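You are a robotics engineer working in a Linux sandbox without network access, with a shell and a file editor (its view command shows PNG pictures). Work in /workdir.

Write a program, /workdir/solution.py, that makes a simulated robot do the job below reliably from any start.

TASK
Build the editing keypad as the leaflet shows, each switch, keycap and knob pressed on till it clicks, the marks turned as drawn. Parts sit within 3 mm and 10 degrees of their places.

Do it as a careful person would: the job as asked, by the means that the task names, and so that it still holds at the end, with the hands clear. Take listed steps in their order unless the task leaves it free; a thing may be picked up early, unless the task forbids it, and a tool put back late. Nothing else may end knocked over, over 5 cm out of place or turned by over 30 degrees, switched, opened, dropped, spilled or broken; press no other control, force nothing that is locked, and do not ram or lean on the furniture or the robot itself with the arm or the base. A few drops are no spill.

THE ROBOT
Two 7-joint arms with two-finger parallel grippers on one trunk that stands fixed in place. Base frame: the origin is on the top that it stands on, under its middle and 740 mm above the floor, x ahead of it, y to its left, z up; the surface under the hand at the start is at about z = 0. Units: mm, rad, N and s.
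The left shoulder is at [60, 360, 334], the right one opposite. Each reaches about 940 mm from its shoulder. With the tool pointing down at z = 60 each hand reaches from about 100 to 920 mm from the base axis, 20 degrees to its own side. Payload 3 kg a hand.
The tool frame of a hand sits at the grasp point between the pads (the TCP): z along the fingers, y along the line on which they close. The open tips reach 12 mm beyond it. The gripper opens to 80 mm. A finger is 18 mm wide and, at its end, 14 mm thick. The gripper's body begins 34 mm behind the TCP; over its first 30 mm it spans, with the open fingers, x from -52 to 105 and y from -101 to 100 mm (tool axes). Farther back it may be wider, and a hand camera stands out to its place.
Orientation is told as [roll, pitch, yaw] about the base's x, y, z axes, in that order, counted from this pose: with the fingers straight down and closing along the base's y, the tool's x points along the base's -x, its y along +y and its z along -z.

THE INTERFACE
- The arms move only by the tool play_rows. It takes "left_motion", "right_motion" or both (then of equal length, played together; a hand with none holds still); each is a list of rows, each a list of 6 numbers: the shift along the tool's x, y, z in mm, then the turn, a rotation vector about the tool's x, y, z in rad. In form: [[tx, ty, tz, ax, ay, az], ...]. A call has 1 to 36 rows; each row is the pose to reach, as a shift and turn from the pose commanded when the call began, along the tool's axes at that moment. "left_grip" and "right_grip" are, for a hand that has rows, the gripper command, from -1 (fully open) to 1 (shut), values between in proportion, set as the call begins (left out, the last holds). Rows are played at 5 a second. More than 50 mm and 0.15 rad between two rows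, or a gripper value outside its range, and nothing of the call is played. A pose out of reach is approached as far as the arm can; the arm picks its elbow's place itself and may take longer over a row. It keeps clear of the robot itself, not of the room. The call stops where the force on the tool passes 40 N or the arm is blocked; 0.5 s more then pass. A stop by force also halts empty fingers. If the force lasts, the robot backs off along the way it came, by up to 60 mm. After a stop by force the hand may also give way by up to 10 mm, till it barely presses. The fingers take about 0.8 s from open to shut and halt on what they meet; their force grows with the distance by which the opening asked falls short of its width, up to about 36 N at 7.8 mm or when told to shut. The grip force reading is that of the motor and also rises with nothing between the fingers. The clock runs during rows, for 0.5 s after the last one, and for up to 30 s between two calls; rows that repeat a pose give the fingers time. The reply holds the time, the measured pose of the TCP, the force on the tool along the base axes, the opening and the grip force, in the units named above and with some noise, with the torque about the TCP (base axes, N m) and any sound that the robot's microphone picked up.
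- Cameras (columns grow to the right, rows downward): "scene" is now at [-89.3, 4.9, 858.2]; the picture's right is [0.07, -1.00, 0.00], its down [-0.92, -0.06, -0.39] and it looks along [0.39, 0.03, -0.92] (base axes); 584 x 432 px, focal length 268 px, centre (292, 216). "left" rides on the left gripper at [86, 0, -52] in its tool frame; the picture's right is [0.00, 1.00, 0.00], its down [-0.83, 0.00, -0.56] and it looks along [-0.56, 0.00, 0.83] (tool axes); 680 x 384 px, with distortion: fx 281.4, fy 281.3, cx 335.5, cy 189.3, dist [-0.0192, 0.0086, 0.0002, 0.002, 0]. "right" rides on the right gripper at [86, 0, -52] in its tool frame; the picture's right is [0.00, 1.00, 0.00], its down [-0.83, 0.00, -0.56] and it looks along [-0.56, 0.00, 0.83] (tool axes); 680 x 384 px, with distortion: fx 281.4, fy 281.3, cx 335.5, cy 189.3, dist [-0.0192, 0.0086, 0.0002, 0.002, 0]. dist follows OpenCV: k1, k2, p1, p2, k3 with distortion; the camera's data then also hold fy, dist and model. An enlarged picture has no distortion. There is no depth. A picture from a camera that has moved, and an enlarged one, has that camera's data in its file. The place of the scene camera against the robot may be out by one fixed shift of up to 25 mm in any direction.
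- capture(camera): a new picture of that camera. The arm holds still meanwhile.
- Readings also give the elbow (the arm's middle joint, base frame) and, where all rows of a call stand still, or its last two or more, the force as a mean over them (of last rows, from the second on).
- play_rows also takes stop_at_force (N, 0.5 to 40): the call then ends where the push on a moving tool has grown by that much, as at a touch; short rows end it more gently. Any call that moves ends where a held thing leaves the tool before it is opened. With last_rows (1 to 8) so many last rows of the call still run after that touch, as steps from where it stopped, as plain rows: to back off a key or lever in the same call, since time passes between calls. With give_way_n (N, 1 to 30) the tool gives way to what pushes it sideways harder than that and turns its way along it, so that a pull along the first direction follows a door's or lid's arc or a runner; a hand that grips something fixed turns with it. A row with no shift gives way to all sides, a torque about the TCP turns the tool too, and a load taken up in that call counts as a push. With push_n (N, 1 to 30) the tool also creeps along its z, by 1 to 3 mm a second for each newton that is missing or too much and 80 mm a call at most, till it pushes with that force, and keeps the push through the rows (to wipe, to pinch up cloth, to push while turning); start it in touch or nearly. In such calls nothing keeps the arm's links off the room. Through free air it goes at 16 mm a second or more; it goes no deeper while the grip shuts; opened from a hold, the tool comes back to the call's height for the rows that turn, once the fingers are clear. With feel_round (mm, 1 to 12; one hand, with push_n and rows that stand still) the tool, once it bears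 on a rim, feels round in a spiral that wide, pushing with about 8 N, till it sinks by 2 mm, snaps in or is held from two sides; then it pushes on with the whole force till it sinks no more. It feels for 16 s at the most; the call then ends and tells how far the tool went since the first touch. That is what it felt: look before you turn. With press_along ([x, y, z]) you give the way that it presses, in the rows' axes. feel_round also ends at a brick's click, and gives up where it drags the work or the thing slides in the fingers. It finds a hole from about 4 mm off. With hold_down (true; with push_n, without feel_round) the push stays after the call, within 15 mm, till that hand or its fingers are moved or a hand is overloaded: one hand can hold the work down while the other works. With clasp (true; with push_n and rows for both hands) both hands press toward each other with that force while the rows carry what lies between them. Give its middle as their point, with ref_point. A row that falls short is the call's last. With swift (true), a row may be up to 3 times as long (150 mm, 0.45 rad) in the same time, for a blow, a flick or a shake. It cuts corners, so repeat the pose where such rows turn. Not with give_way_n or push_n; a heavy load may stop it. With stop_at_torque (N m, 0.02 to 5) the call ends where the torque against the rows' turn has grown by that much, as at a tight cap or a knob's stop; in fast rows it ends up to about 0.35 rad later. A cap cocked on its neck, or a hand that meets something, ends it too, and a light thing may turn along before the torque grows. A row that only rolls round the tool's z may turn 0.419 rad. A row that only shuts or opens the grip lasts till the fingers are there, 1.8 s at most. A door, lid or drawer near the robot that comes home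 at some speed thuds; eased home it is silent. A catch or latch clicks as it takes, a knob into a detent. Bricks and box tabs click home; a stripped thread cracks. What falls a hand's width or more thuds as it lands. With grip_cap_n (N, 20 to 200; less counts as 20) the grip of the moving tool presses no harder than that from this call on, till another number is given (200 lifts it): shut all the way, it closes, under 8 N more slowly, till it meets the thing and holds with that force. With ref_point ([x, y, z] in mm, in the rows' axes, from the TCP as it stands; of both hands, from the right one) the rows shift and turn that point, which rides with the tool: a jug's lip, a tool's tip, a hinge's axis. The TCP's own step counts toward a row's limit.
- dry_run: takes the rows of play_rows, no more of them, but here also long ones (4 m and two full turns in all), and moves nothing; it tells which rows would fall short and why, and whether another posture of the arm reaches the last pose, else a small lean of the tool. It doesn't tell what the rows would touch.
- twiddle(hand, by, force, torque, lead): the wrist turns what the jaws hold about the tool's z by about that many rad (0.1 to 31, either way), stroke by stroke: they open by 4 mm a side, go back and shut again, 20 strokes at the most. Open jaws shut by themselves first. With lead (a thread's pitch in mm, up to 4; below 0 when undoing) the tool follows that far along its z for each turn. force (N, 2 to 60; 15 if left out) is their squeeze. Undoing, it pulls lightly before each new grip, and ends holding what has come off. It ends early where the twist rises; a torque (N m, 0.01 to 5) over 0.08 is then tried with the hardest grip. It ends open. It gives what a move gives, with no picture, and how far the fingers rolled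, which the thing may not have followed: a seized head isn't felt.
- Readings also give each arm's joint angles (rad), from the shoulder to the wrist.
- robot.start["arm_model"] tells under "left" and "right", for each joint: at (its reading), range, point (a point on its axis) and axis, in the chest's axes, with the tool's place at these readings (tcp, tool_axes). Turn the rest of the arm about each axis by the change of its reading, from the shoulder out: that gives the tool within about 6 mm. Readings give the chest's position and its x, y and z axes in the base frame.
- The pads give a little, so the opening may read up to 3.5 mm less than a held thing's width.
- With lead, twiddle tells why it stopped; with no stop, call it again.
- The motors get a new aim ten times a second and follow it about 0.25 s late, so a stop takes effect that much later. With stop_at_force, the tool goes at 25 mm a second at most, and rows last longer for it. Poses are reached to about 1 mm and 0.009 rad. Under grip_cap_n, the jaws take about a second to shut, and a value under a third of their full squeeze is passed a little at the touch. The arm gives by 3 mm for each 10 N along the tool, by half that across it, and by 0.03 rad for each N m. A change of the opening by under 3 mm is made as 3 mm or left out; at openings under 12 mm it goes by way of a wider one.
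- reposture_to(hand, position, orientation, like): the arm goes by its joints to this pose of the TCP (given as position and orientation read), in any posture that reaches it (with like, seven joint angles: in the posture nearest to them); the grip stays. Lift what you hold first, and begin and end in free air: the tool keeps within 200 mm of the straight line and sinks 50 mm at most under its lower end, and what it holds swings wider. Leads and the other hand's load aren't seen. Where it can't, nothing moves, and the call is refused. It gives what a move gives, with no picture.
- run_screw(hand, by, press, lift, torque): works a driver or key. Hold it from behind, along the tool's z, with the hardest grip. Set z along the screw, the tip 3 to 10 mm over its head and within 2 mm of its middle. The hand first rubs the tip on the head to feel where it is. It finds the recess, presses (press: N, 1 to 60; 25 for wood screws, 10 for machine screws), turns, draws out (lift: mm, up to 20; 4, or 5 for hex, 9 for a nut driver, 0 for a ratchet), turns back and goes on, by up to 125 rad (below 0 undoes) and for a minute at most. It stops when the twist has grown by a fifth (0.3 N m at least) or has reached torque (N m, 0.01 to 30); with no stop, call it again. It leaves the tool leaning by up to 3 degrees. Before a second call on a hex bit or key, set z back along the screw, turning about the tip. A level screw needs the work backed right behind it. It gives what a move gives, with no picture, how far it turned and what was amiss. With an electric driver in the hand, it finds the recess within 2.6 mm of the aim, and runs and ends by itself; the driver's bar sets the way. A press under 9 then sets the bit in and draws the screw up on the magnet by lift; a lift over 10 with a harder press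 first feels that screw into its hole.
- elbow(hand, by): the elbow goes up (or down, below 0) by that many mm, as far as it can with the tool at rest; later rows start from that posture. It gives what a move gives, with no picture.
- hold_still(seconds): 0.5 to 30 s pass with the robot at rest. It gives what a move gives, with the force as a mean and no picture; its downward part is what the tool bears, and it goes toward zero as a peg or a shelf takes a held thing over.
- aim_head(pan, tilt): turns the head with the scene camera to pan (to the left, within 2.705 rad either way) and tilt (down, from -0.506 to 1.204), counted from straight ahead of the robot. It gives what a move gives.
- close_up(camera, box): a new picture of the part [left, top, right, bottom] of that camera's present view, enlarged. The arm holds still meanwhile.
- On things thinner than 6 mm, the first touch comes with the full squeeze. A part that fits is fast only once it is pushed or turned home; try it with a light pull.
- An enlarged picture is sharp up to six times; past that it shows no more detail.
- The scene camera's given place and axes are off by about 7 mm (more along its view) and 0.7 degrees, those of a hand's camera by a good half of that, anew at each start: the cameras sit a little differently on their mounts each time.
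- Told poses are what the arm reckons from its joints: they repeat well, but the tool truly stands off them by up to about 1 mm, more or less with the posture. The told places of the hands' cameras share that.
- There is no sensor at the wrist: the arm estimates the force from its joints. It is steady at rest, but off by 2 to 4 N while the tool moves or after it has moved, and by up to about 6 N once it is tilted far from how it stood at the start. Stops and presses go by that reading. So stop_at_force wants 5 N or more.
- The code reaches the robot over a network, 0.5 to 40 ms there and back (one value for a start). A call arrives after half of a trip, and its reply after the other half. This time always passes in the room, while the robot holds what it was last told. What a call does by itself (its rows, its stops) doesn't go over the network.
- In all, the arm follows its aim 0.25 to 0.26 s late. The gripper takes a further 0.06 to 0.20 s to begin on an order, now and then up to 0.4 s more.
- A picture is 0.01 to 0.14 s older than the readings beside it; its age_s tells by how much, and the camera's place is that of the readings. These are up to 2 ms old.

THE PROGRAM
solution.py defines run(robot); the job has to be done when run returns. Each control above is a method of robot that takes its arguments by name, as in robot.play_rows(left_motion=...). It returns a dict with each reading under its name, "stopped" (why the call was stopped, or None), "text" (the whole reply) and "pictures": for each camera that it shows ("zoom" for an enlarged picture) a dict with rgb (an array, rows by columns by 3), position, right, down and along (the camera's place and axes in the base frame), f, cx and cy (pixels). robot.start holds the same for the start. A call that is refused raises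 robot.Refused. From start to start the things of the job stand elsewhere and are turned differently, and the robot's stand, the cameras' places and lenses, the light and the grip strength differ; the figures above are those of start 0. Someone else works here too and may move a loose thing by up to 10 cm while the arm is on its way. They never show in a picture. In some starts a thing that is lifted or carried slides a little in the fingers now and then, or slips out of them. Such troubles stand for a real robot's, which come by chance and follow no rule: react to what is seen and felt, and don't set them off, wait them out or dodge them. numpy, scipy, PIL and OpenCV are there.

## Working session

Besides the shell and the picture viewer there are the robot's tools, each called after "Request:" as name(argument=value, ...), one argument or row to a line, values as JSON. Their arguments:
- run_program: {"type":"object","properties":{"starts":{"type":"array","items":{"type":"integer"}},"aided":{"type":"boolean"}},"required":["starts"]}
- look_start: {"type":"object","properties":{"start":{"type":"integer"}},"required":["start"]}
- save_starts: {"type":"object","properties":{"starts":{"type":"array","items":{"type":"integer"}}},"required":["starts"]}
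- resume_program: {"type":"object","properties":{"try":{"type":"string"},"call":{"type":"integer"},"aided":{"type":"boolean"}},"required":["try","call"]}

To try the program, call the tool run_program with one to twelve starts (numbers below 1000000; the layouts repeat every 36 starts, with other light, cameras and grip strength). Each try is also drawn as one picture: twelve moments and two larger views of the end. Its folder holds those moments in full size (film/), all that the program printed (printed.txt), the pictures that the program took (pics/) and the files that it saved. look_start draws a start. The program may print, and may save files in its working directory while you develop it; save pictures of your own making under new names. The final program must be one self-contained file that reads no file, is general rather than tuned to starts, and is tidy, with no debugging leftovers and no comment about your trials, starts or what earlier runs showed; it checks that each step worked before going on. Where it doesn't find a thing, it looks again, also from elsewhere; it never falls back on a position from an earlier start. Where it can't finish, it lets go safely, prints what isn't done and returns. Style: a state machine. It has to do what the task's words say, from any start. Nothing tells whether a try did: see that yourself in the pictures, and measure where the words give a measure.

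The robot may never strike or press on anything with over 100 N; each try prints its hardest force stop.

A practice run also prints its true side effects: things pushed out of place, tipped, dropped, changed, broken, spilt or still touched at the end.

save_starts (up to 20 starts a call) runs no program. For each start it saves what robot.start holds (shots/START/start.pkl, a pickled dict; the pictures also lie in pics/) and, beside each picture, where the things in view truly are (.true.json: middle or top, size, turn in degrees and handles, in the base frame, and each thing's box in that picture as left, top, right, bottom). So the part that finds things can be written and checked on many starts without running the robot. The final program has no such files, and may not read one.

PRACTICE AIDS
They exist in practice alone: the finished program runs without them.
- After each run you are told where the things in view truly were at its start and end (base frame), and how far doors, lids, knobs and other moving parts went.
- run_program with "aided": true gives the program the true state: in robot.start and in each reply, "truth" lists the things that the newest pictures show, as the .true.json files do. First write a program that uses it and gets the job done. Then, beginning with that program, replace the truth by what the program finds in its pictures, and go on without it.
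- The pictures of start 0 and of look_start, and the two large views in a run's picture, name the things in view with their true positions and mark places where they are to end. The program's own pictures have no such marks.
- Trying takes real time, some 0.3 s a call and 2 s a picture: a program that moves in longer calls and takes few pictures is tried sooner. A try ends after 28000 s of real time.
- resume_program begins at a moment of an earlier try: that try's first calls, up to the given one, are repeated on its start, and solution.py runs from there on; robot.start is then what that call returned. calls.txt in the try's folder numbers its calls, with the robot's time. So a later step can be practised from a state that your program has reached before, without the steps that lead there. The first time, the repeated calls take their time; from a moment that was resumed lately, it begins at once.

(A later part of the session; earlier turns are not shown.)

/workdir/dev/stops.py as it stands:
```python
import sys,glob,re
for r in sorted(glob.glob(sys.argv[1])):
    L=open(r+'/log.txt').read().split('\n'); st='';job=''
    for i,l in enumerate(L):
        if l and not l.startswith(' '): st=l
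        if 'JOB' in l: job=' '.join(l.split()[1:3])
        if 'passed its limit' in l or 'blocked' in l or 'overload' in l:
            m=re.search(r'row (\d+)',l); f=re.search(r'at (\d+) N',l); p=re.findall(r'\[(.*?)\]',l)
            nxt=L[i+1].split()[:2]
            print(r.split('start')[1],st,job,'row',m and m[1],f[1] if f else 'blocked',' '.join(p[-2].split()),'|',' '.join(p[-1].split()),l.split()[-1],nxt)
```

```bash
cd /workdir; python dev/brief.py 'runs/046_start*' | cut -c1-260; python dev/stops.py 'runs/046_*' | cut -c1-220; grep -c "JOB .* case" runs/046_*/log.txt
```

```text
== runs/046_start400
 <find_case> <survey> <search> S S
123 x3 l swit(372,319)>s3 z1.3 w14.5 h0.1,-0.4/1.0 T3.6 H-0.2* a0.4/0.8
159 l swit(361,355)>s4 z-0.3 w14.5 <ASTRAY> h-0.4,-0.1/1.0 T3.3 H-0.5* a0.4/0.8
188 l swit(358,425)>s5 z2.6 w13.3 h-0.1,-0.3/1.0 T3.4 H-0.5* a0.1/0.8
231 r swit(315,350)>s1 <GONE> <lose> <search> S E[sw z3.1 t117 0.18]
266 x4 r swit(371,323)>s1 z0.3 w14.5 h0.3,-0.3/1.0 T2.9 H0.4* a0.4/1.0
294 r swit(190,203)>s2 z-0.3 w14.5 h-0.7,-0.5/0.9 T2.0 H0.1* a0.1/1.0
320 r swit(428,129)>s6 z-0.1 w14.5 h0.2,-0.3/0.9 T2.8 H-0.0* a0.5/1.0
348 l swit(264,479,-0.3)>Non z-0.1 w14.5
393 r swit(291,-9)>s7 z-0.3 w14.5 h-0.6,-0.1/1.0 T1.2 C2.8 H-0.0* a0.2/1.0
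437 l swit(391,470)>Non z-0.0 w14.5
470 r swit(311,-10)>s8 z-0.2 w14.5 h-0.3,0.0/0.9 T1.2 C3.0 H-0.1* a0.4/1.0
511 r red(324,46)>Non z-0.3 w17.4
534 r purp(267,43)>Non z0.2 w17.1
558 r pink(427,185)>Non z0.3 w17.1
585 r case(295,123)>Non <slide> z0.5 w49.9
606 x25 l swit(162,296,0.9)>Non z0.2 w13.6
672 x5 l swit(346,-160)>s9 z0.0 w14.5 h0.6,-0.0/1.0 T1.3 C1.5 C3.4 H0.1* a0.2/0.8
711 l blac(371,-104)>bla z-0.4 w17.4 h-0.9,0.1/1.0 T2.7 P4.5* a0.6/1.0
732 l red(270,-31)>red z0.0 w17.4 h0.2,-0.1/1.0 T3.1 P4.5* a0.6/1.0
752 l whit(157,-20)>whi z0.0 w17.1 h0.3,0.1/1.0 T2.1 P4.0* a0.6/1.0
776 l gree(422,-27)>gre z0.1 w17.1 h0.4,0.0/1.0 T3.2 P4.9* a0.9/1.0
800 l yell(443,288)>yel z0.3 w17.4 h0.9,-0.0/1.0 T3.1 P4.7* a0.7/1.0
823 l pink(442,-80)>pin z0.5 w17.1 h0.2,-0.0/1.0 T2.7 P4.9* a0.8/1.0
844 l oran(368,-28)>ora z-0.7 w17.4 h0.2,0.1/1.0 T2.6 P4.0* a0.5/1.0
868 l purp(322,-60)>pur z-0.2 w17.1 h0.8,1.8/1.0 T2.5 P5.7* a0.5/1.0
892 l blue(456,60)>blu z0.1 w17.1 h0.1,-0.1/1.0 T2.4 P4.4* a0.3/1.0
917 l knob(502,-61)>k1 z0.0 w21.2 h-0.5,0.3/1.0 T4.9 P16.1* a0.7/1.0
940 l knob(90,483,0.8)>Non z-0.4 w21.2
976 l knob(249,-46)>k2 z0.2 w20.9 h-0.5,0.1/1.0 T2.7 P14.6* a0.3/1.0 <finish> end 1000.50
== runs/046_start401
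 <find_case> <survey>
96 x3 l swit(360,123)>s1 z-0.3 w14.3 h0.2,-0.8/1.0 T1.1 C1.1 C3.4 H-1.2* a0.6/0.8
138 l swit(310,127)>s2 z-0.2 w14.7 h0.4,-0.7/1.0 T3.2 H-1.0* a0.3/0.8
166 l swit(252,67)>s3 z0.1 w14.7 h0.1,-0.7/1.0 T3.8 H-1.1* a0.3/0.8
192 l swit(382,-9)>s4 z0.1 w14.7 h-0.4,-0.9/1.0 T3.5 H-1.2* a0.2/0.8
218 l swit(380,222)>s5 z1.0 w14.3 h0.6,-0.8/1.0 T1.1 C3.6 H-0.9* a0.3/0.8
251 r swit(235,224)>s6 z-0.1 w14.3 h0.5,0.1/1.0 T1.0 C1.0 C3.4 H-0.7* a0.5/1.0
292 r swit(287,278)>s7 z0.3 w14.3 h0.3,0.2/1.0 T1.4 C3.4 H-0.6* a0.3/0.9
320 x3 r swit(273,334)>s8 z-0.1 w14.3 h0.6,0.3/1.0 T0.8 C1.2 C3.7 H-0.7* a0.9/0.8
355 r swit(131,234,-0.5)>Non z0.2 w14.3
379 r swit(340,137)>s9 z0.1 w14.3 h0.1,0.1/1.0 T0.9 C3.6 H-0.6* a0.4/0.8
409 r gree(355,-229)>gre z-0.4 w17.1 h0.9,-0.1/1.0 h0.9,-0.1/1.0 T2.2 P4.5* a0.7/1.0
447 r red(330,-166)>red z-0.1 w17.1 h-0.0,0.1/1.0 T2.3 P4.0* a1.3/1.0
467 r blue(372,44)>blu z0.4 w17.1 h-0.5,0.3/1.0 T2.2 P3.4 C3.5 P6.4* a1.2/1.0
492 r oran(255,112)>ora z0.1 w17.1 h-0.5,0.1/1.0 T1.9 P2.7 C2.9 P4.7* a0.6/1.0
518 r pink(418,-300)>pin z0.0 w17.1 h-0.3,-0.3/1.0 T2.3 P4.7* a0.5/1.0
539 l blac(237,-178)>bla z0.0 w17.1 h-0.1,-0.6/1.0 T2.8 P4.7* a0.7/1.0
572 x4 l yell(272,-327)>yel z-0.3 w17.1 h-0.4,-0.8/1.0 T2.2 P3.6* a0.3/1.0
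595 x4 l purp(133,-221,-0.3)>Non z-0.4 w17.1
626 l purp(360,-167)>pur z-0.4 w17.1 <ASIDE>
652 x7 l purp(382,-219)>pur z0.2 w17.1 h-0.1,-0.7/1.0 T2.2 P3.6* a0.6/1.0
673 l whit(182,-256,-0.3)>Non z-0.3 w17.1
694 l whit(362,-169)>whi z-0.4 w17.1 h-0.2,-0.6/1.0 T2.2 P3.6* a0.9/1.0
715 l knob(314,83)>k1 z-0.5 w21.3 <ASIDE>
743 x6 l knob(359,51)>k2 z0.1 w20.6 h-0.5,-0.3/1.0 T1.8 P11.8* a0.5/0.7
767 l knob(216,340,-0.5)>Non z0.3 w21.3 <search> S
804 l knob(351,165)>k1 z0.4 w20.6 h-0.8,-0.6/1.0 T1.3 P11.7* a0.4/0.8 <finish> end 829.30
== runs/046_start402
 <find_case> <survey>
101 x3 l swit(360,80)>s4 z0.4 w14.3 h0.4,-0.9/1.0 T3.5 H-0.9* a0.3/0.8
134 l swit(399,329)>s5 z-0.1 w14.3 h0.5,-0.9/1.0 T3.3 H-1.0* a0.2/0.8
160 r swit(301,350)>s1 z0.2 w14.3 h1.2,0.3/1.0 T1.1 C1.1 C4.0 H-0.7* a0.3/0.9
203 r swit(343,350)>s2 z-0.1 w14.3 h0.4,0.9/1.0 T0.9 C1.0 C1.4 C4.1 H-0.6* a1.5/1.0
238 r swit(179,167)>s3 z-0.3 w14.3 h0.6,0.5/1.0 T0.6 C0.7 C3.8 H-0.5* a0.5/0.9
269 r swit(423,188)>s6 z0.1 w14.3 h0.3,0.5/1.0 T0.1 C0.4 C1.2 C4.0 H-0.4* a1.2/0.8
307 l swit(206,500,0.3)>Non
325 l swit(204,497,-0.5)>Non z1.3 w14.3
362 r swit(380,-16)>s7 z0.5 w14.3 h0.6,0.2/1.0 T1.2 C1.2 C3.7 H-0.4* a0.4/1.0
408 l swit(248,400,-0.5)>Non z-0.2 w14.4
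448 r swit(380,-15)>s8 z-0.2 w14.3 h0.6,0.3/1.0 T0.9 C1.0 C1.3 C4.0 H-0.5* a0.8/1.0
503 r swit(134,246,0.8)>Non z-0.4 w14.3
533 r swit(380,-10)>s9 z-0.3 w14.3 h0.6,0.4/1.0 T1.0 C1.1 C1.4 C3.6 H-0.3* a1.8/0.9
573 r yell(239,27)>yel z0.0 w17.1 h0.6,0.5/1.0 T2.4 P4.3* a0.9/1.0
594 r blac(396,133)>bla z0.8 w17.1 h0.2,0.9/1.0 T2.7 P3.3 C3.3 P5.1* a0.8/1.0
620 r whit(279,24)>whi z-0.4 w17.1 <DROP> <search> S S E[wh z-0.0 t106 0.88]
646 x10 r whit(276,20,-0.5)>Non z0.0 w17.3
678 r whit(361,-52)>whi z-0.3 w17.1 h0.8,1.9/1.0 T2.4 P3.5 C3.3 P5.2* a1.0/1.0
707 r purp(236,-20)>pur z0.0 w17.1 h-0.2,0.7/1.0 T2.4 P3.6 C3.6 P5.3* a0.9/1.0
736 r gree(167,-23)>gre z-0.3 w17.1 h0.1,0.5/1.0 T3.5 P4.8* a0.6/1.0
763 r red(431,19)>red z-0.1 w17.1 <DROP> <search> S
780 r red(355,60)>red z-0.1 w17.1 h0.3,0.8/1.0 T3.0 P3.1 C3.2 P5.7* a0.3/1.0
810 r pink(131,154)>pin z0.0 w17.1 h-0.5,2.4/0.9 T3.5 P5.1* a0.5/1.0
832 r oran(297,-107)>ora z-0.5 w17.1 h0.4,0.5/1.0 T2.6 P4.9* a0.9/1.0
856 r blue(446,277)>blu z0.9 w17.1 h-0.5,0.5/1.0 T3.1 P4.6* a0.4/1.0
883 r knob(174,118)>k1 z0.1 w20.7 h0.3,0.7/1.0 h0.3,0.8/1.0 T2.3 P12.9* a0.8/1.0
909 l knob(114,520,-0.5)>Non <lose> <search> S
949 l knob(117,519,-0.5)>Non z1.5 w21.0
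990 l knob(379,24)>k2 z0.2 w21.1 h-0.6,-0.3/1.0 T5.0 P14.1* a0.7/0.9 <finish> end 1020.20
== runs/046_start403
 <find_case> <survey> <search> S S <search> S S E[sw z-3.1 t80 0.19]
171 x43 r case(202,197)>Non <slide> z0.5 w49.8
202 r case(258,168)>Non <slide> z0.4 w49.8
256 x23 r case(278,167)>Non <slide> z0.5 w49.8
297 x38 r case(272,163,-0.3)>Non <slide> z-1.1 w49.7
342 x20 r blac(355,154)>Non z-0.2 w17.3
390 r case(279,172,0.3)>Non <slide> z-0.3 w49.7
405 l swit(245,503,-0.3)>Non <GONE> <lose>
437 x11 l swit(232,452,0.6)>Non z0.2 w14.6
470 r swit(260,65)>s1 z0.0 w14.6 h-0.0,-0.5/1.0 T-0.0 C0.1 C0.7 <!!> C2.5 H0.1* a1.8/0.9
540 l swit(272,461,-0.3)>Non z0.4 w14.6
580 r swit(270,11)>s2 z0.2 w14.6 h0.0,-0.6/1.0 T0.3 C0.3 C2.5 H0.3* a0.5/0.8
626 l swit(317,491,-0.3)>Non z0.1 w14.6
666 r swit(280,12)>s3 z0.4 w14.6 h0.2,-0.6/1.0 T-0.3 C-0.2 C2.5 H0.4* a0.1/0.8
712 l swit(153,459,0.8)>Non z0.1 w14.8
749 r swit(260,63)>s4 z-0.3 w14.6 h0.5,-0.2/1.0 T-0.0 C0.3 C1.2 C2.7 H-0.3* a0.2/1.0
800 l swit(226,560,-0.3)>Non z2.0 w14.6
844 r swit(260,13)>s5 z0.1 w14.6 h0.4,-0.6/1.0 T0.7 C0.7 C2.9 H0.0* a0.2/1.0
891 r swit(459,172,-0.5)>Non z-0.1 w14.6 <search> S
929 r swit(398,8)>s6 z0.1 w14.6 h0.8,-0.5/1.0 T0.1 C0.1 C2.4 H0.5* a0.2/1.0
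962 l swit(460,400)>Non z0.4 w14.6
997 r swit(260,68)>s7 z0.0 w14.6 h0.7,-0.5/1.0 T0.5 C0.5 C2.8 H-0.1* a0.4/1.0
1040 l swit(418,458)>Non z-0.3 w14.6
1077 x4 r swit(261,71)>s8 z0.3 w14.6 h0.1,-0.5/1.0 T0.5 C0.6 C2.8 H0.0* a0.4/1.0
1120 l swit(417,497)>Non z0.0 w14.6
1154 r swit(260,71)>s9 z-0.4 w14.6 h0.4,-0.4/1.0 T0.5 C0.5 C2.2 H-0.1* a0.1/1.0
1197 r yell(389,309)>yel z-0.3 w17.2 h0.8,-0.5/1.0 T1.8 P2.5 C2.7 P4.9* a0.4/1.0
1223 r blac(330,40)>bla z-0.3 w17.3 h0.5,-0.5/1.0 T1.8 P2.8 C3.1 P5.4* a0.7/1.0
1252 r whit(416,186)>whi z-0.4 w17.3 h0.6,-0.6/1.0 T2.0 P3.9* a0.5/1.0
1278 r blue(377,70)>blu z0.6 w17.2 h-0.1,-0.6/1.0 T2.5 P5.2* a0.6/1.0
1300 r red(426,-44)>red z1.4 w17.2 h0.1,-0.7/1.0 T2.4 P5.4* a0.6/1.0
1329 r pink(387,115)>pin z-0.2 w17.3 h0.5,-0.5/1.0 T2.5 P4.4* a0.2/1.0
1350 r oran(205,-170,0.3)>Non z-0.2 w17.0
1370 r oran(260,-68)>ora z0.3 w17.2 h0.1,-0.3/1.0 T2.5 P4.8* a1.1/1.0
1398 r purp(63,129)>Non z-0.1 w17.2
1424 r purp(251,61)>pur z0.0 w17.2 h-0.4,-0.3/1.0 T1.7 P5.5* a0.9/1.0
1455 x3 r gree(541,-73,-0.3)>Non z1.3 w17.0
1479 r gree(441,-123)>gre z0.1 w17.2 h0.4,-0.2/1.0 T1.9 P4.8* a0.6/1.0
1508 r knob(317,97)>k1 z1.4 w21.1 h-0.1,-0.2/0.8 T1.4 P16.9* a2.0/0.8
1532 r knob(354,-40)>k2 z0.2 w21.3 h0.2,-0.0/0.9 T2.6 P16.2* a0.7/0.8 <finish> end 1554.80
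== runs/046_start404
 <find_case> <survey>
93 x3 l case(250,-101)>Non <slide> z0.4 w49.6
119 x13 l swit(346,41)>s1 <GONE> <lose> <search> S E[sw z5.3 t119 0.12]
163 x10 l swit(277,144)>s1 z-0.4 w14.6 h1.1,-0.6/1.0 T3.4 H-1.2* a0.3/0.8
191 l swit(272,-19)>s2 z-0.3 w14.6 h0.2,-0.9/1.0 T1.1 C3.1 H-1.1* a0.7/0.8
220 l swit(416,292)>s3 z0.0 w14.6 h1.6,-0.5/1.0 T3.6 H-0.9* a0.0/1.0
250 l swit(449,199)>s4 z0.2 w14.6 h0.7,-0.6/1.0 T3.6 H-1.1* a0.4/0.8
278 r swit(126,112)>s5 z0.5 w14.6 h-1.7,-0.4/1.0 T-0.0 C0.4 C3.1 H-0.2* a1.3/1.0
351 r swit(107,234,-0.5)>Non z-0.3 w14.6
383 l swit(351,148)>s6 z0.1 w14.6 h0.6,-0.6/1.0 T3.8 H-1.3* a0.4/0.9
424 l swit(307,291,-0.3)>Non z0.1 w14.6
449 l swit(400,262)>s7 z0.3 w14.6 h0.8,-0.6/1.0 T1.4 C3.8 H-0.9* a0.3/0.8
487 l swit(229,241,0.3)>Non z-0.0 w14.6
509 l swit(360,169)>s8 z-0.5 w14.6 h0.9,-0.5/1.0 T1.5 C1.5 C3.3 H-1.2* a0.4/1.0
549 l swit(220,382,-0.5)>Non z0.1 w14.6
576 l swit(403,272)>s9 z-0.2 w14.6 h1.2,1.0/1.0 T1.4 C1.5 C4.0 H-1.2* a0.2/1.0
618 l whit(301,182)>whi z-0.3 w17.3 h0.6,-0.4/1.0 T3.7 P5.1* a1.3/1.0
640 l yell(324,-288)>yel z0.2 w17.3 h0.7,-0.8/1.0 T3.2 P4.6* a0.6/1.0
662 l blac(220,67)>bla z0.0 w17.3 h0.5,-0.5/1.0 T3.0 P5.0* a1.0/1.0
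683 l red(268,52)>red z0.3 w17.3 h0.5,-0.4/1.0 T3.2 P5.6* a0.9/1.0
705 l blue(372,95)>blu z0.1 w17.3 h0.4,-0.6/1.0 T3.2 P5.1* a1.2/1.0
728 l purp(339,-197)>pur z0.4 w17.3 h-0.4,-0.9/1.0 T0.7 C2.6 P4.3* a0.6/1.0
755 l gree(358,-37)>gre z-0.2 w17.3 h-0.9,-0.6/1.0 T2.8 P4.5* a0.6/1.0
778 l oran(468,-5)>Non z-0.6 w17.3
799 l oran(392,-8)>ora z-0.2 w17.3 h-0.7,-0.7/1.0 T1.5 P3.8* a0.8/1.0
825 l pink(198,-218)>Non z0.2 w17.3
845 l pink(371,-191)>pin z-0.2 w17.3 h-1.0,-0.7/1.0 T1.8 P3.7* a0.7/1.0
868 l knob(319,102)>k1 z0.1 w21.4 <ASIDE>
897 x7 l knob(341,50)>k1 z0.4 w21.1 h-0.7,-0.7/1.0 T5.1 P11.4* a0.3/0.8
919 l knob(61,-215,-0.5)>Non <!!> <lose> <search> S
942 l knob(61,-215,-0.5)>Non z-0.4 w21.1
964 l knob(372,-188)>k2 z0.0 w21.1 h0.5,-0.4/1.0 T6.5 P15.4* a1.3/1.0 <finish> end 994.00
== runs/046_start405
 <find_case> <survey>
92 x3 r swit(329,196)>s1 z0.3 w14.4 h0.4,-0.7/1.0 T0.2 C0.7 C3.2 H-0.6* a0.4/0.8
136 r swit(376,183)>s2 z0.6 w14.4 h1.5,-0.8/1.0 T0.2 C0.2 C3.1 H-0.2* a0.3/0.9
166 r swit(177,123)>s3 z0.4 w14.4 h0.9,-0.5/1.0 T0.2 C0.6 C3.1 H-0.3* a0.3/1.0
198 r swit(386,233)>s4 z-0.4 w14.4 h1.7,-0.8/1.0 T0.2 C0.4 C0.7 C2.3 H-0.2* a0.5/1.0
233 r swit(267,262)>s5 z-0.4 w14.4 h1.1,-0.4/1.0 T0.6 C0.9 C2.6 H-0.4* a0.3/1.0
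264 r swit(409,134)>s6 z-0.1 w14.4 h1.0,-0.6/1.0 T0.8 C0.8 <!!> C3.0 H-0.4* a0.4/0.9
292 r swit(495,282)>s7 z0.7 w14.4 h0.5,-0.9/0.8 T1.0 C1.1 C1.4 C3.3 H-0.6* a0.3/1.0
331 r swit(237,288,-0.3)>Non z0.5 w14.4
355 r swit(390,229)>s8 z0.2 w14.4 h1.0,-0.8/1.0 T0.7 <!!> C2.5 H-0.4* a0.3/0.9
382 r swit(164,271,-0.5)>Non z-0.4 w14.4
408 r swit(389,228)>s9 z-0.3 w14.4 h1.4,-0.5/0.8 T-0.5 C0.4 C2.7 H-0.2* a0.1/0.8
440 r yell(392,87)>yel z0.2 w17.2 h1.4,-0.4/1.0 T2.9 P4.1* a0.1/1.0
459 r purp(254,-72)>pur z-0.1 w17.2 h0.7,-0.3/1.0 T2.1 P4.0* a0.6/1.0
478 r blac(279,-154)>bla z-0.3 w17.2 h0.5,-0.2/1.0 T3.0 P4.0* a0.2/1.0
506 r blue(343,-167)>blu z-0.2 w17.2 h0.3,-0.5/1.0 T2.0 P3.7* a0.1/1.0
528 r oran(382,-117)>ora z0.4 w17.2 h0.9,-0.5/1.0 T2.8 P4.2* a0.2/1.0
548 l gree(462,59)>gre z-0.4 w17.2 h0.2,-0.4/1.0 T2.4 P3.7* a0.5/1.0
580 l whit(249,-206)>whi z-0.4 w17.2 h0.6,-0.5/1.0 h0.6,-0.5/1.0 T0.9 C0.9 C3.1 P5.3* a1.8/1.0
628 x3 l red(110,89,-0.3)>Non z0.2 w16.8
654 l red(310,-104)>red z0.1 w17.2 h-0.3,-0.5/1.0 T2.0 P3.8* a1.2/1.0
685 l pink(500,-206,0.3)>Non z-0.4 w16.8
705 l pink(401,-202)>pin z-0.3 w17.2 h-0.3,-0.3/1.0 T2.0 P3.6* a0.5/1.0
725 l knob(427,179)>k1 z-0.2 w21.1 h-0.6,-0.2/1.0 T6.2 P13.1* a1.8/0.9
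746 l knob(249,342,-0.5)>Non z0.3 w21.1
768 l knob(400,273)>k2 z-0.2 w21.1 h-0.7,0.1/1.0 T4.0 P12.6* a1.5/0.9 <finish> end 801.70
== runs/046_start406
 <find_case> <survey>
88 x3 r swit(243,220)>s1 z0.3 w14.5 h-0.4,-0.2/1.0 T4.1 H-1.4* a0.7/0.9
127 r swit(323,343)>s2 z0.6 w0.0 <lose> <search> S E[sw z-6.2 t115 0.2]
162 x3 r swit(419,179)>s2 z-0.3 w14.5 h-0.1,0.1/1.0 T3.9 H-1.5* a0.5/0.8
191 r swit(366,271)>s3 z0.2 w14.5 <DROP> <search> S S E[sw z24.9 t101 0.84;sw z24.9 t101 0.84;sw z24.9 t101 0.84]
216 x15 r swit(309,166,0.9)>Non z4.2 w0.0 <lose> <search> S E[sw z24.0 t126 0.93;sw z24.1 t126 0.93]
273 x15 r swit(317,160,-0.5)>Non z0.3 w14.7 <search> S E[sw z0.5 t48 0.86]
317 x10 r swit(370,-103)>Non z0.1 w14.9
346 r swit(379,-155)>s3 z0.4 w14.5 h-0.8,-0.2/1.0 T3.9 H-1.5* a0.5/0.8
374 r swit(163,121)>s4 z0.2 w14.5 h-0.5,-0.2/1.0 T0.8 C4.0 H-1.3* a0.4/0.8
401 r swit(423,278)>s5 z-0.1 w14.5 h-0.6,0.0/1.0 T3.9 H-1.4* a0.4/0.8
430 r swit(428,39)>s6 z-0.4 w14.5 h0.0,-0.2/1.0 T3.9 H-1.4* a0.6/0.9
461 r swit(480,270)>s7 z0.4 w14.5 h-0.7,0.1/1.0 T3.8 H-1.1* a0.3/0.8
491 l swit(371,420)>s8 z-0.4 w14.7 <DROP> <search> S S E[sw z0.2 t100 0.86]
536 x15 l swit(350,188)>Non z0.1 w14.9
568 l swit(391,224)>s8 z0.2 w14.5 <DROP> <search> S S E[sw z-0.2 t142 0.86]
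606 l swit(187,385,0.8)>Non
621 l swit(193,341,0.8)>Non z-0.2 w14.7
651 l swit(391,240)>s8 z-0.2 w14.5 h0.6,-0.5/1.0 T1.0 C2.8 H-0.4* a0.6/1.0 <survey> <search> S S E[sw z-0.2 t138 0.81;sw z-0.4 t140 0.83]
736 l swit(535,234,0.8)>Non z-0.2 w15.3 <search> S E[sw z0.3 t101 0.8;sw z0.3 t101 0.8]
794 x10 l swit(386,242,-0.3)>Non z0.1 w14.7
831 l swit(410,296)>s9 z1.5 w14.5 h-0.5,0.6/0.4 <ASIDE>
864 l swit(392,240)>s9 z-0.2 w14.5 h0.6,-0.5/1.0 T3.0 H-0.1* a0.2/1.0
890 l yell(329,250)>yel z-0.3 w17.2 h0.5,1.6/1.0 T2.2 P6.8* a0.1/1.0
917 l blac(387,2)>bla z0.3 w17.2 h-0.1,-0.3/1.0 T2.2 P6.1* a0.8/1.0
945 l purp(269,-124)>pur z-0.2 w17.2 h0.2,-0.5/1.0 T2.3 P4.7* a0.5/1.0
965 l whit(199,75)>whi z0.2 w17.2 h-0.7,-0.4/1.0 T2.7 P6.3* a0.9/1.0
997 x3 l pink(412,140)>pin z0.4 w17.2 h0.4,-0.2/1.0 T1.8 P6.1* a0.3/1.0
1020 l oran(372,88)>ora z0.4 w17.2 h0.1,-0.1/1.0 T2.6 P5.2* a0.3/1.0
1040 r red(202,-79)>red z-0.1 w17.2 h-0.7,1.0/1.0 T2.4 P7.0* a1.3/1.0
1074 r blue(394,-59)>blu z1.2 w17.2 h-1.0,-0.2/1.0 T3.0 P7.0* a1.7/1.0
1098 r gree(318,-77)>gre z-0.2 w17.2 h-0.3,-0.2/1.0 T3.3 P6.4* a2.0/1.0
1126 r knob(249,-79)>k1 z0.9 w21.2 h2.5,1.1/0.6 <ASIDE>
1149 r knob(311,-81)>k2 z-0.4 w21.0 h-0.8,-0.5/1.0 T1.2 P15.9* a0.7/1.0
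1170 r knob(454,-129)>k1 z-0.1 w20.8 h-0.6,-0.0/1.0 T1.5 P12.0* a0.6/0.8 <finish> end 1193.20
== runs/046_start407
 <find_case> <survey>
83 x3 l swit(306,-190)>s1 z-0.3 w14.3 h0.2,-0.6/1.0 T0.6 C0.7 C2.9 H-0.7* a0.0/1.0
128 l swit(271,125)>s2 z0.4 w14.3 h0.1,-0.8/1.0 T0.6 C3.1 H-0.1* a0.4/1.0
157 l swit(335,264)>s3 <!!> <lose> <search> S
176 l swit(280,-35)>s3 z0.2 w14.3 h0.5,-0.7/1.0 T0.4 C0.5 C3.1 H-0.5* a0.4/1.0
207 x3 l swit(432,133)>s4 z0.2 w14.3 h0.1,-0.6/1.0 T0.3 C0.5 C3.2 H-0.6* a0.2/1.0
239 x1 l swit(335,266)>s5 z0.1 w14.3 h1.7,-0.6/1.0 T3.3 H-0.8* a0.8/1.0
275 x2 r swit(268,202)>s8 z-0.1 w14.3 h1.0,-0.2/0.8 T1.9 C3.7 H-1.2* a0.6/0.8
317 r swit(290,301)>s9 z-0.2 w14.3 h1.1,-0.3/1.0 T0.9 C1.4 C3.3 H-0.6* a1.0/0.8
349 r swit(153,261,-0.5)>Non z-0.7 w14.3 <search> S
381 l swit(319,117)>s6 z0.2 w14.3 h0.3,-0.5/1.0 T0.4 C0.4 C3.0 H-0.3* a0.3/1.0
422 l swit(111,210,-0.5)>Non
428 x5 l swit(109,210,0.6)>Non z0.0 w14.3
459 l swit(320,115)>s7 z0.0 w14.3 h0.7,-0.3/1.0 T0.8 C0.8 C3.3 H-0.6* a0.7/1.0
490 l gree(267,86)>gre z-0.2 w17.0 h0.3,-0.2/1.0 T2.8 P4.2* a0.7/1.0
512 l blac(396,-220)>bla z-0.2 w17.0 h-0.7,-0.1/1.0 T2.8 P3.9* a0.2/1.0
534 l blue(415,-259)>blu z0.0 w17.0 h0.2,-0.3/1.0 T2.7 P4.0* a0.7/1.0
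555 l purp(362,-117)>pur z1.6 w17.0 h-0.4,-0.5/1.0 T2.7 P4.2* a0.7/1.0
582 l pink(462,-93)>pin z-0.3 w17.0 h-0.2,-0.5/1.0 T2.1 P4.2* a0.8/1.0
603 x2 l oran(75,-186,-0.3)>Non z0.4 w16.0
625 l oran(309,-109)>ora z0.8 w17.0 h0.0,-0.3/1.0 T2.5 P3.9* a1.0/1.0
646 l whit(448,-158)>whi z0.1 w17.0 <ASIDE>
671 x12 l whit(390,-159)>Non z-0.2 w17.0
692 x4 l whit(360,-110)>whi z-0.2 w17.0 h0.4,-0.3/1.0 T2.5 P3.8* a0.6/1.0
721 r red(503,-224,-0.3)>Non z-0.0 w17.0
752 l red(391,-222)>red z0.2 w17.0 h0.1,-0.5/1.0 T3.0 P4.0* a0.6/1.0
787 l yell(426,22)>Non z0.1 w17.0
807 l yell(380,60)>yel z0.2 w17.0 h1.3,-0.3/1.0 T2.8 P4.5* a0.8/1.0
830 l knob(381,-12)>k1 z-0.4 w21.1 h-0.1,-0.3/1.0 T1.9 P13.5* a1.1/0.9
853 l knob(239,-260)>k2 z0.3 w21.1 h0.1,-0.4/1.0 T2.3 P12.5* a0.7/0.9 <finish> end 876.30
== runs/046_start408
 <find_case> <find_case> <survey>
126 x16 r case(109,62,0.3)>Non <slide> z-0.0 w49.3
162 r swit(257,235)>s1 z0.1 w14.2 h1.8,0.3/0.9 T0.8 C0.9 C1.2 C3.7 H-0.1* a1.3/0.8
225 r swit(273,368)>s2 z0.2 w14.2 h0.7,0.4/0.9 T0.6 C1.1 C1.4 C3.9 H-0.2* a0.6/0.8
271 r swit(325,87)>s3 z-0.2 w14.5 <DROP> <search> S
286 r swit(296,94)>s3 z0.3 w14.2 h1.6,-0.1/0.9 T0.5 C0.8 C3.9 H-0.4* a0.4/0.8
319 r swit(323,308)>s4 z-0.2 w14.2 <DROP> <search> S
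336 r swit(310,298)>s4 z0.4 w14.5 h0.9,0.3/0.8 T0.3 C0.7 C3.5 H-0.3* a0.6/0.8
367 l swit(355,394)>s5 <!!> <lose> <search> S
425 l swit(355,394)>s5 z-0.6 w14.2 h0.8,-0.5/1.0 T1.2 C2.6 H-0.7* a0.1/1.0
463 x3 l swit(207,386,0.8)>Non z0.3 w14.5
500 x2 r swit(432,-183)>s6 z-0.2 w14.2 h0.3,0.2/1.0 T0.9 C1.1 C1.3 C3.7 H-0.7* a1.1/0.8
553 r swit(210,329,-0.3)>Non z-0.1 w14.2
582 r swit(379,-202)>s7 z-0.3 w14.5 h0.3,-0.1/1.0 T0.1 C0.2 C-0.0 C3.2 H-0.5* a0.4/0.8
629 l swit(223,456,-0.5)>Non z-0.1 w14.5
671 r swit(377,-198)>s8 z-0.4 w14.5 h0.9,0.1/1.0 T-0.1 C-0.3 C-0.3 C-0.0 C3.2 H-0.2* a0.3/0.8
730 x4 l swit(83,471,0.9)>Non z-0.5 w13.3
780 x2 r swit(428,-182)>s9 z-0.1 w14.5 h-1.1,-0.2/0.8 T0.9 C2.3 C2.9 H-0.2* a0.5/0.8
828 r blac(204,-58)>bla z0.3 w17.1 h0.9,0.4/1.0 T3.2 P4.6* a0.8/1.0
848 r gree(271,-66)>gre z0.3 w17.1 h1.6,0.2/1.0 T2.8 P4.1* a0.5/1.0
874 r blue(268,114)>blu z-0.3 w17.1 h0.0,0.4/1.0 T2.1 P4.0* a1.3/1.0
894 r red(256,-130)>red z-0.7 w17.1 h2.1,0.1/1.0 T3.0 P4.3* a0.8/1.0
918 r yell(257,157)>yel z0.2 w17.1 h0.8,0.2/1.0 T2.4 P4.5* a0.5/1.0
937 x5 l purp(184,-162)>Non z-0.1 w17.1
969 l purp(260,-71)>pur z0.3 w17.1 h0.1,-0.5/1.0 T1.9 P3.7* a0.9/1.0
992 l pink(39,-118,-0.3)>Non z-0.4 w16.8
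1016 r pink(252,-60)>pin z-0.1 w17.1 h0.6,0.1/1.0 T2.1 P2.2 C2.9 P4.2* a0.8/1.0
1059 r whit(395,-142)>Non z0.0 w17.1
1082 r whit(398,-200)>whi z0.0 w17.1 h1.1,0.1/1.0 T2.4 P4.2* a0.4/1.0
1107 r oran(7,91,0.8)>Non z0.4 w16.2
1136 r oran(284,-93)>ora z-0.2 w17.1 h0.0,0.1/1.0 T1.8 P1.7 C2.7 P4.4* a1.3/1.0
1169 r knob(295,234)>k1 z-0.2 w21.2 h0.1,0.7/1.0 T2.1 P12.8* a0.9/1.0
1192 r knob(348,189)>k2 z0.1 w20.6 h-0.9,0.7/1.0 T1.8 P12.0* a1.4/0.9 <finish> end 1214.80
== runs/046_start409
 <find_case> <survey>
79 x6 r case(224,86)>Non <slide> z-0.4 w49.7
107 r swit(274,292)>s1 z-0.4 w14.5 h0.8,-0.3/1.0 T3.0 H-0.6* a0.5/1.0
163 x3 r swit(350,190)>s2 z0.0 w14.5 h1.5,-0.1/1.0 T0.3 C0.7 C1.1 C3.1 H0.1* a1.4/1.0
210 r swit(312,328)>s3 z-0.2 w14.5 h1.5,-0.0/1.0 T0.3 C0.8 C2.7 H-0.0* a0.5/1.0
240 r swit(362,242)>s4 z0.1 w14.5 h1.8,-0.4/1.0 T0.4 C0.7 C2.9 H0.3* a0.2/1.0
270 l swit(217,338,-0.5)>Non
312 x25 l swit(181,315,0.8)>Non z3.1 w13.0
349 l swit(319,-36)>s5 z0.2 w14.5 h0.9,-0.5/1.0 T1.4 C3.4 H-0.8* a0.1/0.8
376 l swit(220,339,0.6)>Non z-0.4 w14.7
400 r swit(320,-35)>s6 z0.2 w14.5 h1.1,0.1/1.0 T0.4 C0.5 C3.7 H0.1* a0.2/1.0
447 r swit(-2,177,-0.3)>Non z0.1 w14.5 <!!>
474 r swit(319,-37)>s7 z0.2 w14.5 h0.7,-0.1/1.0 T0.2 C0.4 C3.5 H-0.2* a0.2/1.0
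511 r swit(47,122,-0.3)>Non z-0.5 w14.5
538 r swit(319,-38)>s8 z0.1 w14.5 h1.1,0.0/1.0 T-0.0 C-0.0 C0.2 C0.5 C3.3 H-0.1* a0.3/1.0
590 r swit(408,252,-0.3)>Non z0.6 w14.5
614 r swit(410,-41)>s9 z-0.3 w14.5 h1.9,-0.4/1.0 T0.1 C0.6 C2.5 H0.2* a0.1/1.0
652 r yell(284,-120)>yel z-0.2 w17.2 h-0.6,0.3/0.5 <ASIDE>
678 r red(262,-37)>red z0.2 w17.2 h0.8,0.3/1.0 T2.1 P5.4* a0.3/1.0
700 r gree(405,-140)>gre z2.7 w17.2 h-0.1,0.1/1.0 T2.4 P6.5* a0.1/1.0
727 r yell(340,-121)>yel z0.1 w17.2 h0.9,0.3/1.0 T2.1 P5.3* a0.6/1.0
752 x4 r blue(206,-106)>blu z-0.4 w17.2 <DROP> <search> S S E[bl z-0.9 t175 0.88]
797 r blue(120,53,-0.5)>Non z-0.2 w17.4 <search> S E[bl z-0.7 t176 0.89]
834 x10 r blue(308,-33,-0.5)>Non z-0.2 w17.4 <search> S E[bl z-0.8 t176 0.92]
882 x10 r blue(338,-82,-0.5)>Non z-0.2 w17.4 <search> S E[bl z-0.0 t106 0.91]
930 x10 r blue(365,-128,-0.5)>Non z0.4 w17.6
960 r blue(330,-73)>blu z0.4 w17.2 h1.1,0.1/1.0 T2.1 P5.5* a0.5/1.0
985 r oran(345,139)>ora z-0.4 w17.4 h1.0,0.1/1.0 T2.6 P5.1* a0.2/1.0
1006 r purp(377,82)>Non z-0.5 w17.2
1026 r purp(329,-29)>pur z-0.4 w17.2 h-0.1,0.3/1.0 T2.3 P5.1* a0.1/1.0
1050 r pink(35,-182,0.6)>Non z-0.5 w24.0
1074 r pink(249,-54)>pin z0.3 w17.2 h0.7,0.2/1.0 T2.8 P5.8* a0.3/1.0
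1098 x1 r whit(97,-171,-0.5)>Non z0.0 w16.9
1120 r whit(253,-60)>whi z-0.3 w17.2 h0.5,0.1/1.0 T1.9 P4.6* a0.3/1.0
1149 r blac(144,-115,-0.3)>Non z-0.0 w16.9
1174 r blac(252,-59)>bla z-0.2 w17.2 h-0.1,0.5/1.0 T3.1 P4.8* a0.6/1.0
1204 r knob(311,199)>k1 z-0.3 w21.3 h-0.5,0.2/1.0 T1.9 P15.2* a0.3/0.9
1228 r knob(112,-14,-0.3)>Non z0.1 w21.3
1252 r knob(252,-40)>k2 z0.0 w21.1 h-0.2,1.4/1.0 T4.8 P13.0* a0.3/0.8 <finish> end 1282.30
== runs/046_start410
 <find_case> <survey>
93 x3 l swit(372,262)>s1 z0.1 w14.4 h-0.0,-0.2/1.0 T3.8 H-0.9* a0.2/1.0
130 l swit(317,-30)>s2 z-0.3 w14.4 h0.2,-0.1/1.0 T3.1 H-0.6* a0.2/1.0
157 l swit(326,240)>s3 z-0.6 w14.4 h-0.1,0.2/1.0 T1.1 C3.3 H-0.3* a0.5/1.0
194 l swit(410,313)>s4 z0.2 w14.4 h0.2,-0.1/1.0 T3.7 H-0.8* a0.3/1.0
221 x4 l swit(389,363)>s5 z0.4 w14.4 h0.6,-0.3/1.0 T4.0 H-0.7* a0.3/1.0
248 x9 r swit(274,343)>s6 z0.4 w14.4 h-0.1,0.5/1.0 T0.8 C3.5 H-0.3* a0.3/1.0
292 r swit(197,131)>s7 z0.4 w14.4 h0.3,0.5/1.0 T0.7 C0.8 C3.8 H-0.1* a0.1/1.0
325 r swit(138,86)>s8 z-0.4 w14.4 h0.7,0.4/1.0 T3.0 H-0.0* a0.3/1.0
354 r swit(92,230,-0.5)>Non z-0.5 w14.4
380 r swit(351,-162)>s9 z0.3 w14.4 h0.4,0.2/1.0 T1.2 C1.2 C3.8 H-0.3* a0.4/1.0
422 r gree(428,-114)>gre z0.1 w17.0 h-0.3,0.3/1.0 T2.7 P4.6* a0.2/1.0
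445 r yell(264,-168)>yel z0.3 w17.0 h-0.2,0.3/1.0 T2.2 P3.2 C2.8 P6.0* a0.7/1.0
479 r purp(270,4)>pur z-0.2 w17.0 h0.1,0.0/1.0 T3.0 P5.5* a0.6/1.0
500 r blac(416,-33)>bla z0.9 w17.0 h-0.7,0.5/1.0 T2.8 P4.1* a0.2/1.0
521 r blue(213,-31)>blu z0.4 w17.0 h-0.5,0.4/1.0 T2.5 P5.6* a0.7/1.0
542 r pink(269,-79)>pin z0.1 w17.0 h-0.4,0.3/1.0 T2.4 P5.1* a0.3/1.0
564 r oran(365,-289)>ora z-0.5 w17.0 h0.5,0.3/1.0 T2.5 P4.3* a0.4/1.0
588 r whit(319,-87)>whi z0.0 w17.0 <ASIDE>
612 x7 r whit(321,-30)>whi z-0.5 w17.0 h-0.2,0.6/1.0 T2.4 P2.5 C2.5 P4.1* a0.9/1.0
640 x4 l red(255,-222)>red z-0.5 w17.0 h-0.3,0.0/1.0 T2.9 P4.7* a0.7/1.0
678 l knob(367,-100)>k1 z-0.3 w21.1 h-0.3,0.2/1.0 T0.8 C4.4 P16.3* a0.9/1.0
705 r knob(248,245)>k2 z-0.2 w21.1 h-0.1,0.8/1.0 T5.4 P15.7* a0.1/0.6 <finish> end 736.20
== runs/046_start411
 <find_case> <find_case> <survey>
108 l case(343,-22)>Non <slide> z-0.5 w49.6
130 l swit(320,253)>s1 z0.2 w14.4 h0.7,-0.8/1.0 T0.1 C0.2 C0.5 C3.1 H-0.6* a2.3/1.0
203 r swit(239,194)>s2 z0.2 w14.4 h0.2,0.4/1.0 T3.6 H-0.7* a0.3/1.0
264 r swit(160,168)>s3 z-0.2 w14.4 h0.0,0.4/1.0 T0.7 C3.2 H-0.5* a0.9/0.8
291 r swit(259,239)>s4 z0.3 w14.4 h-0.2,0.4/1.0 T3.2 H-0.6* a0.5/0.8
317 r swit(329,330)>s5 z0.2 w14.4 h-0.6,0.4/1.0 T3.4 H-0.5* a0.1/0.8
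346 r swit(27,170)>s6 z-0.3 w14.4 h-0.1,0.3/1.0 T3.5 H-0.6* a0.1/0.8
384 l swit(186,320,0.8)>Non z0.1 w14.7
423 l swit(390,336)>s7 z2.4 w13.4 h0.8,-0.9/1.0 T0.8 C0.8 C3.4 H-0.9* a0.6/1.0
463 x4 l swit(188,381,0.8)>Non z0.5 w14.7
492 l swit(370,383)>s8 z0.0 w14.4 h1.2,-1.0/1.0 T0.4 C0.6 C0.8 C2.6 H-0.7* a2.4/1.0
540 x8 l swit(94,226,0.8)>Non z0.1 w14.7
567 l swit(220,-47)>s9 z-0.4 w14.4 h1.0,-0.9/1.0 T0.4 C0.4 C2.6 H-0.7* a0.2/1.0
597 l yell(212,-169)>yel z0.1 w17.3 h0.5,-0.7/1.0 T2.0 P2.6 C3.0 P5.0* a0.5/1.0
626 l blac(162,-86)>bla z0.3 w17.3 h0.2,-0.5/1.0 T2.0 P2.9 C3.1 P4.9* a1.2/1.0
652 l blue(196,47)>blu z0.3 w17.3 h0.2,-0.7/1.0 T2.1 P4.7* a0.5/1.0
672 l whit(396,-255)>whi z-0.1 w17.3 h0.0,-0.5/1.0 T1.8 P4.0* a0.5/1.0
702 l oran(305,-231)>ora z-0.3 w17.3 h0.4,-1.0/1.0 T2.1 P2.5 C2.8 P4.5* a0.4/1.0
732 l pink(171,-270,-0.5)>Non z-0.5 w17.0
753 l pink(402,-267)>pin z-0.3 w17.3 h0.7,-0.7/1.0 T2.2 P3.9* a0.4/1.0
777 l gree(113,-51,-0.3)>Non z-0.1 w17.0
801 l gree(400,-269)>gre z-0.2 w17.3 h0.1,-0.6/1.0 T2.3 P4.2* a0.2/1.0
826 l purp(233,-249)>Non z0.2 w17.3
846 r purp(401,-271)>pur z0.3 w17.3 h0.7,0.1/1.0 T2.9 P5.0* a0.6/1.0
885 r red(413,-149)>Non z0.2 w17.3
908 r red(340,-140)>red z0.2 w17.3 h-0.3,-0.0/1.0 T2.8 P5.0* a0.9/1.0
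929 r knob(252,-80)>k1 z-0.4 w21.1 h-0.5,0.5/0.9 T0.4 C2.4 P18.1* a1.0/0.9
955 r knob(435,283,-0.3)>Non z-0.4 w21.4
981 r knob(340,-134)>k2 z0.3 w21.1 h-0.4,-0.0/1.0 T0.1 C4.5 P16.7* a0.7/0.9 <finish> end 1014.40
403 press 519.70 right switch row 13 40 304.8 309.3 36.9 | -0.9 0.3 0.9 14.60 ['circle', '2.49']
404 take 925.50 left knob row 2 blocked 63.5 -201.1 38.5 | -0.7 -0.5 -2.3 29.90 ['lose', '930.10']
405 press 276.50 right switch row 10 40 275.2 130.1 36.4 | -0.2 -0.8 -0.8 14.40 ['circle', '3.03']
405 press 369.50 right switch row 5 40 270.4 80.2 36.8 | -0.9 -0.7 -0.3 14.40 ['circle', '2.48']
407 take 160.90 left switch row 1 blocked 335.2 264.5 66.7 | -0.5 -0.6 -0.1 23.10 ['lose', '162.90']
408 take 408.80 left switch row 1 blocked 354. 394.5 69.3 | -0.2 -0.7 1.4 23.50 ['lose', '410.70']
409 set_down 466.90 right switch row 1 40 319.5 -39.6 14.5 | 0.2 0.4 0.9 24.40 ['set', 'down']
runs/046_start400/log.txt:1
runs/046_start401/log.txt:0
runs/046_start402/log.txt:0
runs/046_start403/log.txt:5
runs/046_start404/log.txt:1
runs/046_start405/log.txt:0
runs/046_start406/log.txt:0
runs/046_start407/log.txt:0
runs/046_start408/log.txt:1
runs/046_start409/log.txt:1
runs/046_start410/log.txt:0
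runs/046_start411/log.txt:1
```

View /workdir/runs/046_start408/film.png

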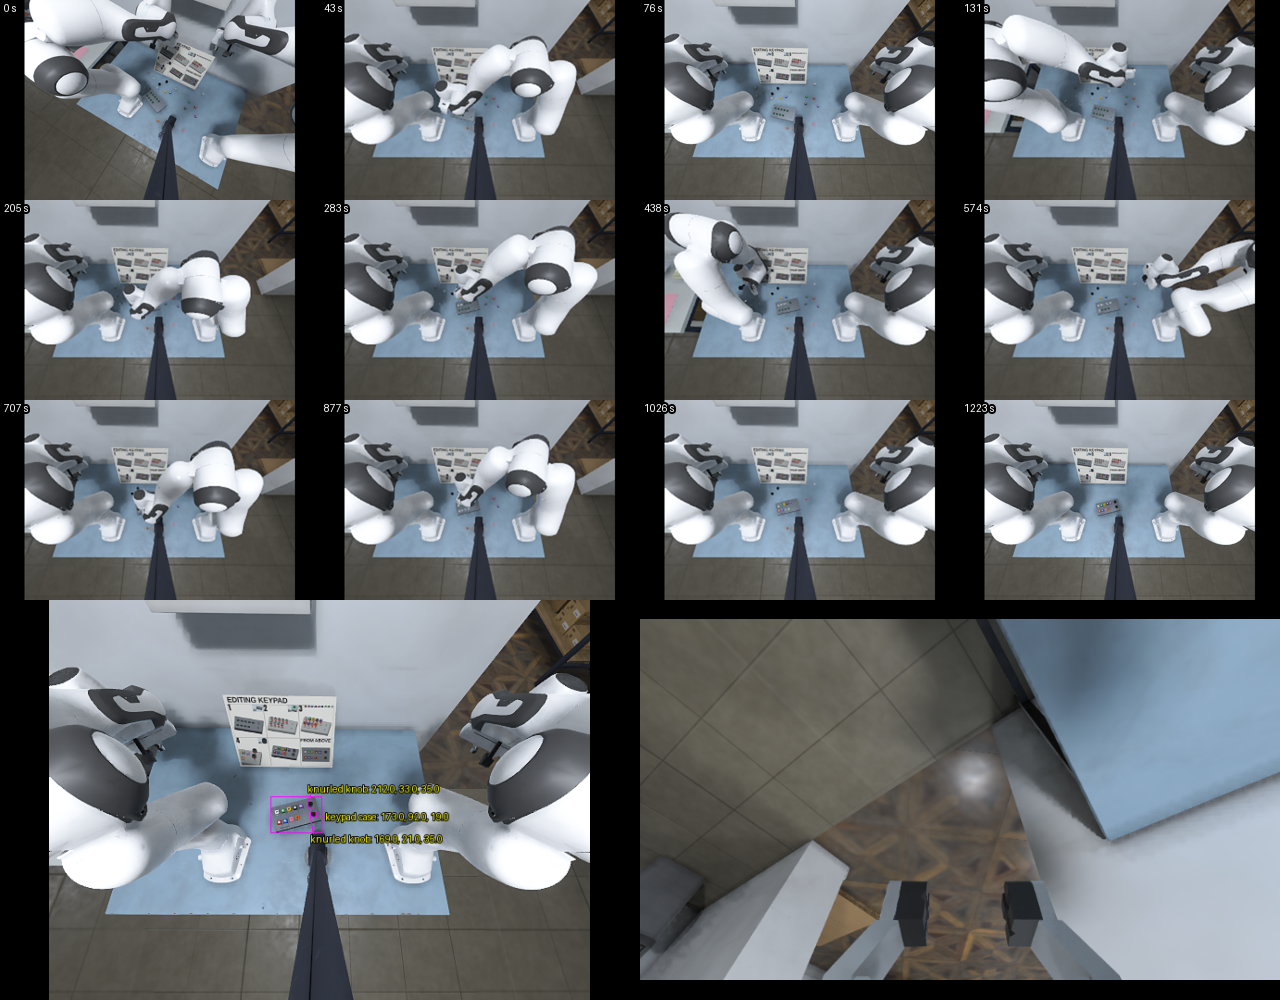

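```bash
cd /workdir && ls dev/../runs | sed 's/_start.*//' | sort -u | tr '\n' ' '; ls /tmp/*.png | head -40; ls runs/046_start410/pics | sort -n | tail -12; ls runs/046_start410/film
```

```text
002 003 004 005 006 007 008 009 010 011 012 013 014 015 016 017 018 019 020 021 022 023 024 025 026 027 028 029 030 031 032 033 034 035 036 037 038 039 040 041 042 043 044 045 046 /tmp/m.png
/tmp/m2.png
/tmp/m3.png
757_left.json
757_left.png
769_zoom.json
769_zoom.png
778_zoom.json
778_zoom.png
791_zoom.json
791_zoom.png
792_right.json
792_right.png
802_zoom.json
802_zoom.png
00_0s.png
01_32s.png
02_63s.png
03_90s.png
04_129s.png
05_179s.png
06_248s.png
07_340s.png
08_471s.png
09_554s.png
10_647s.png
11_742s.png
```

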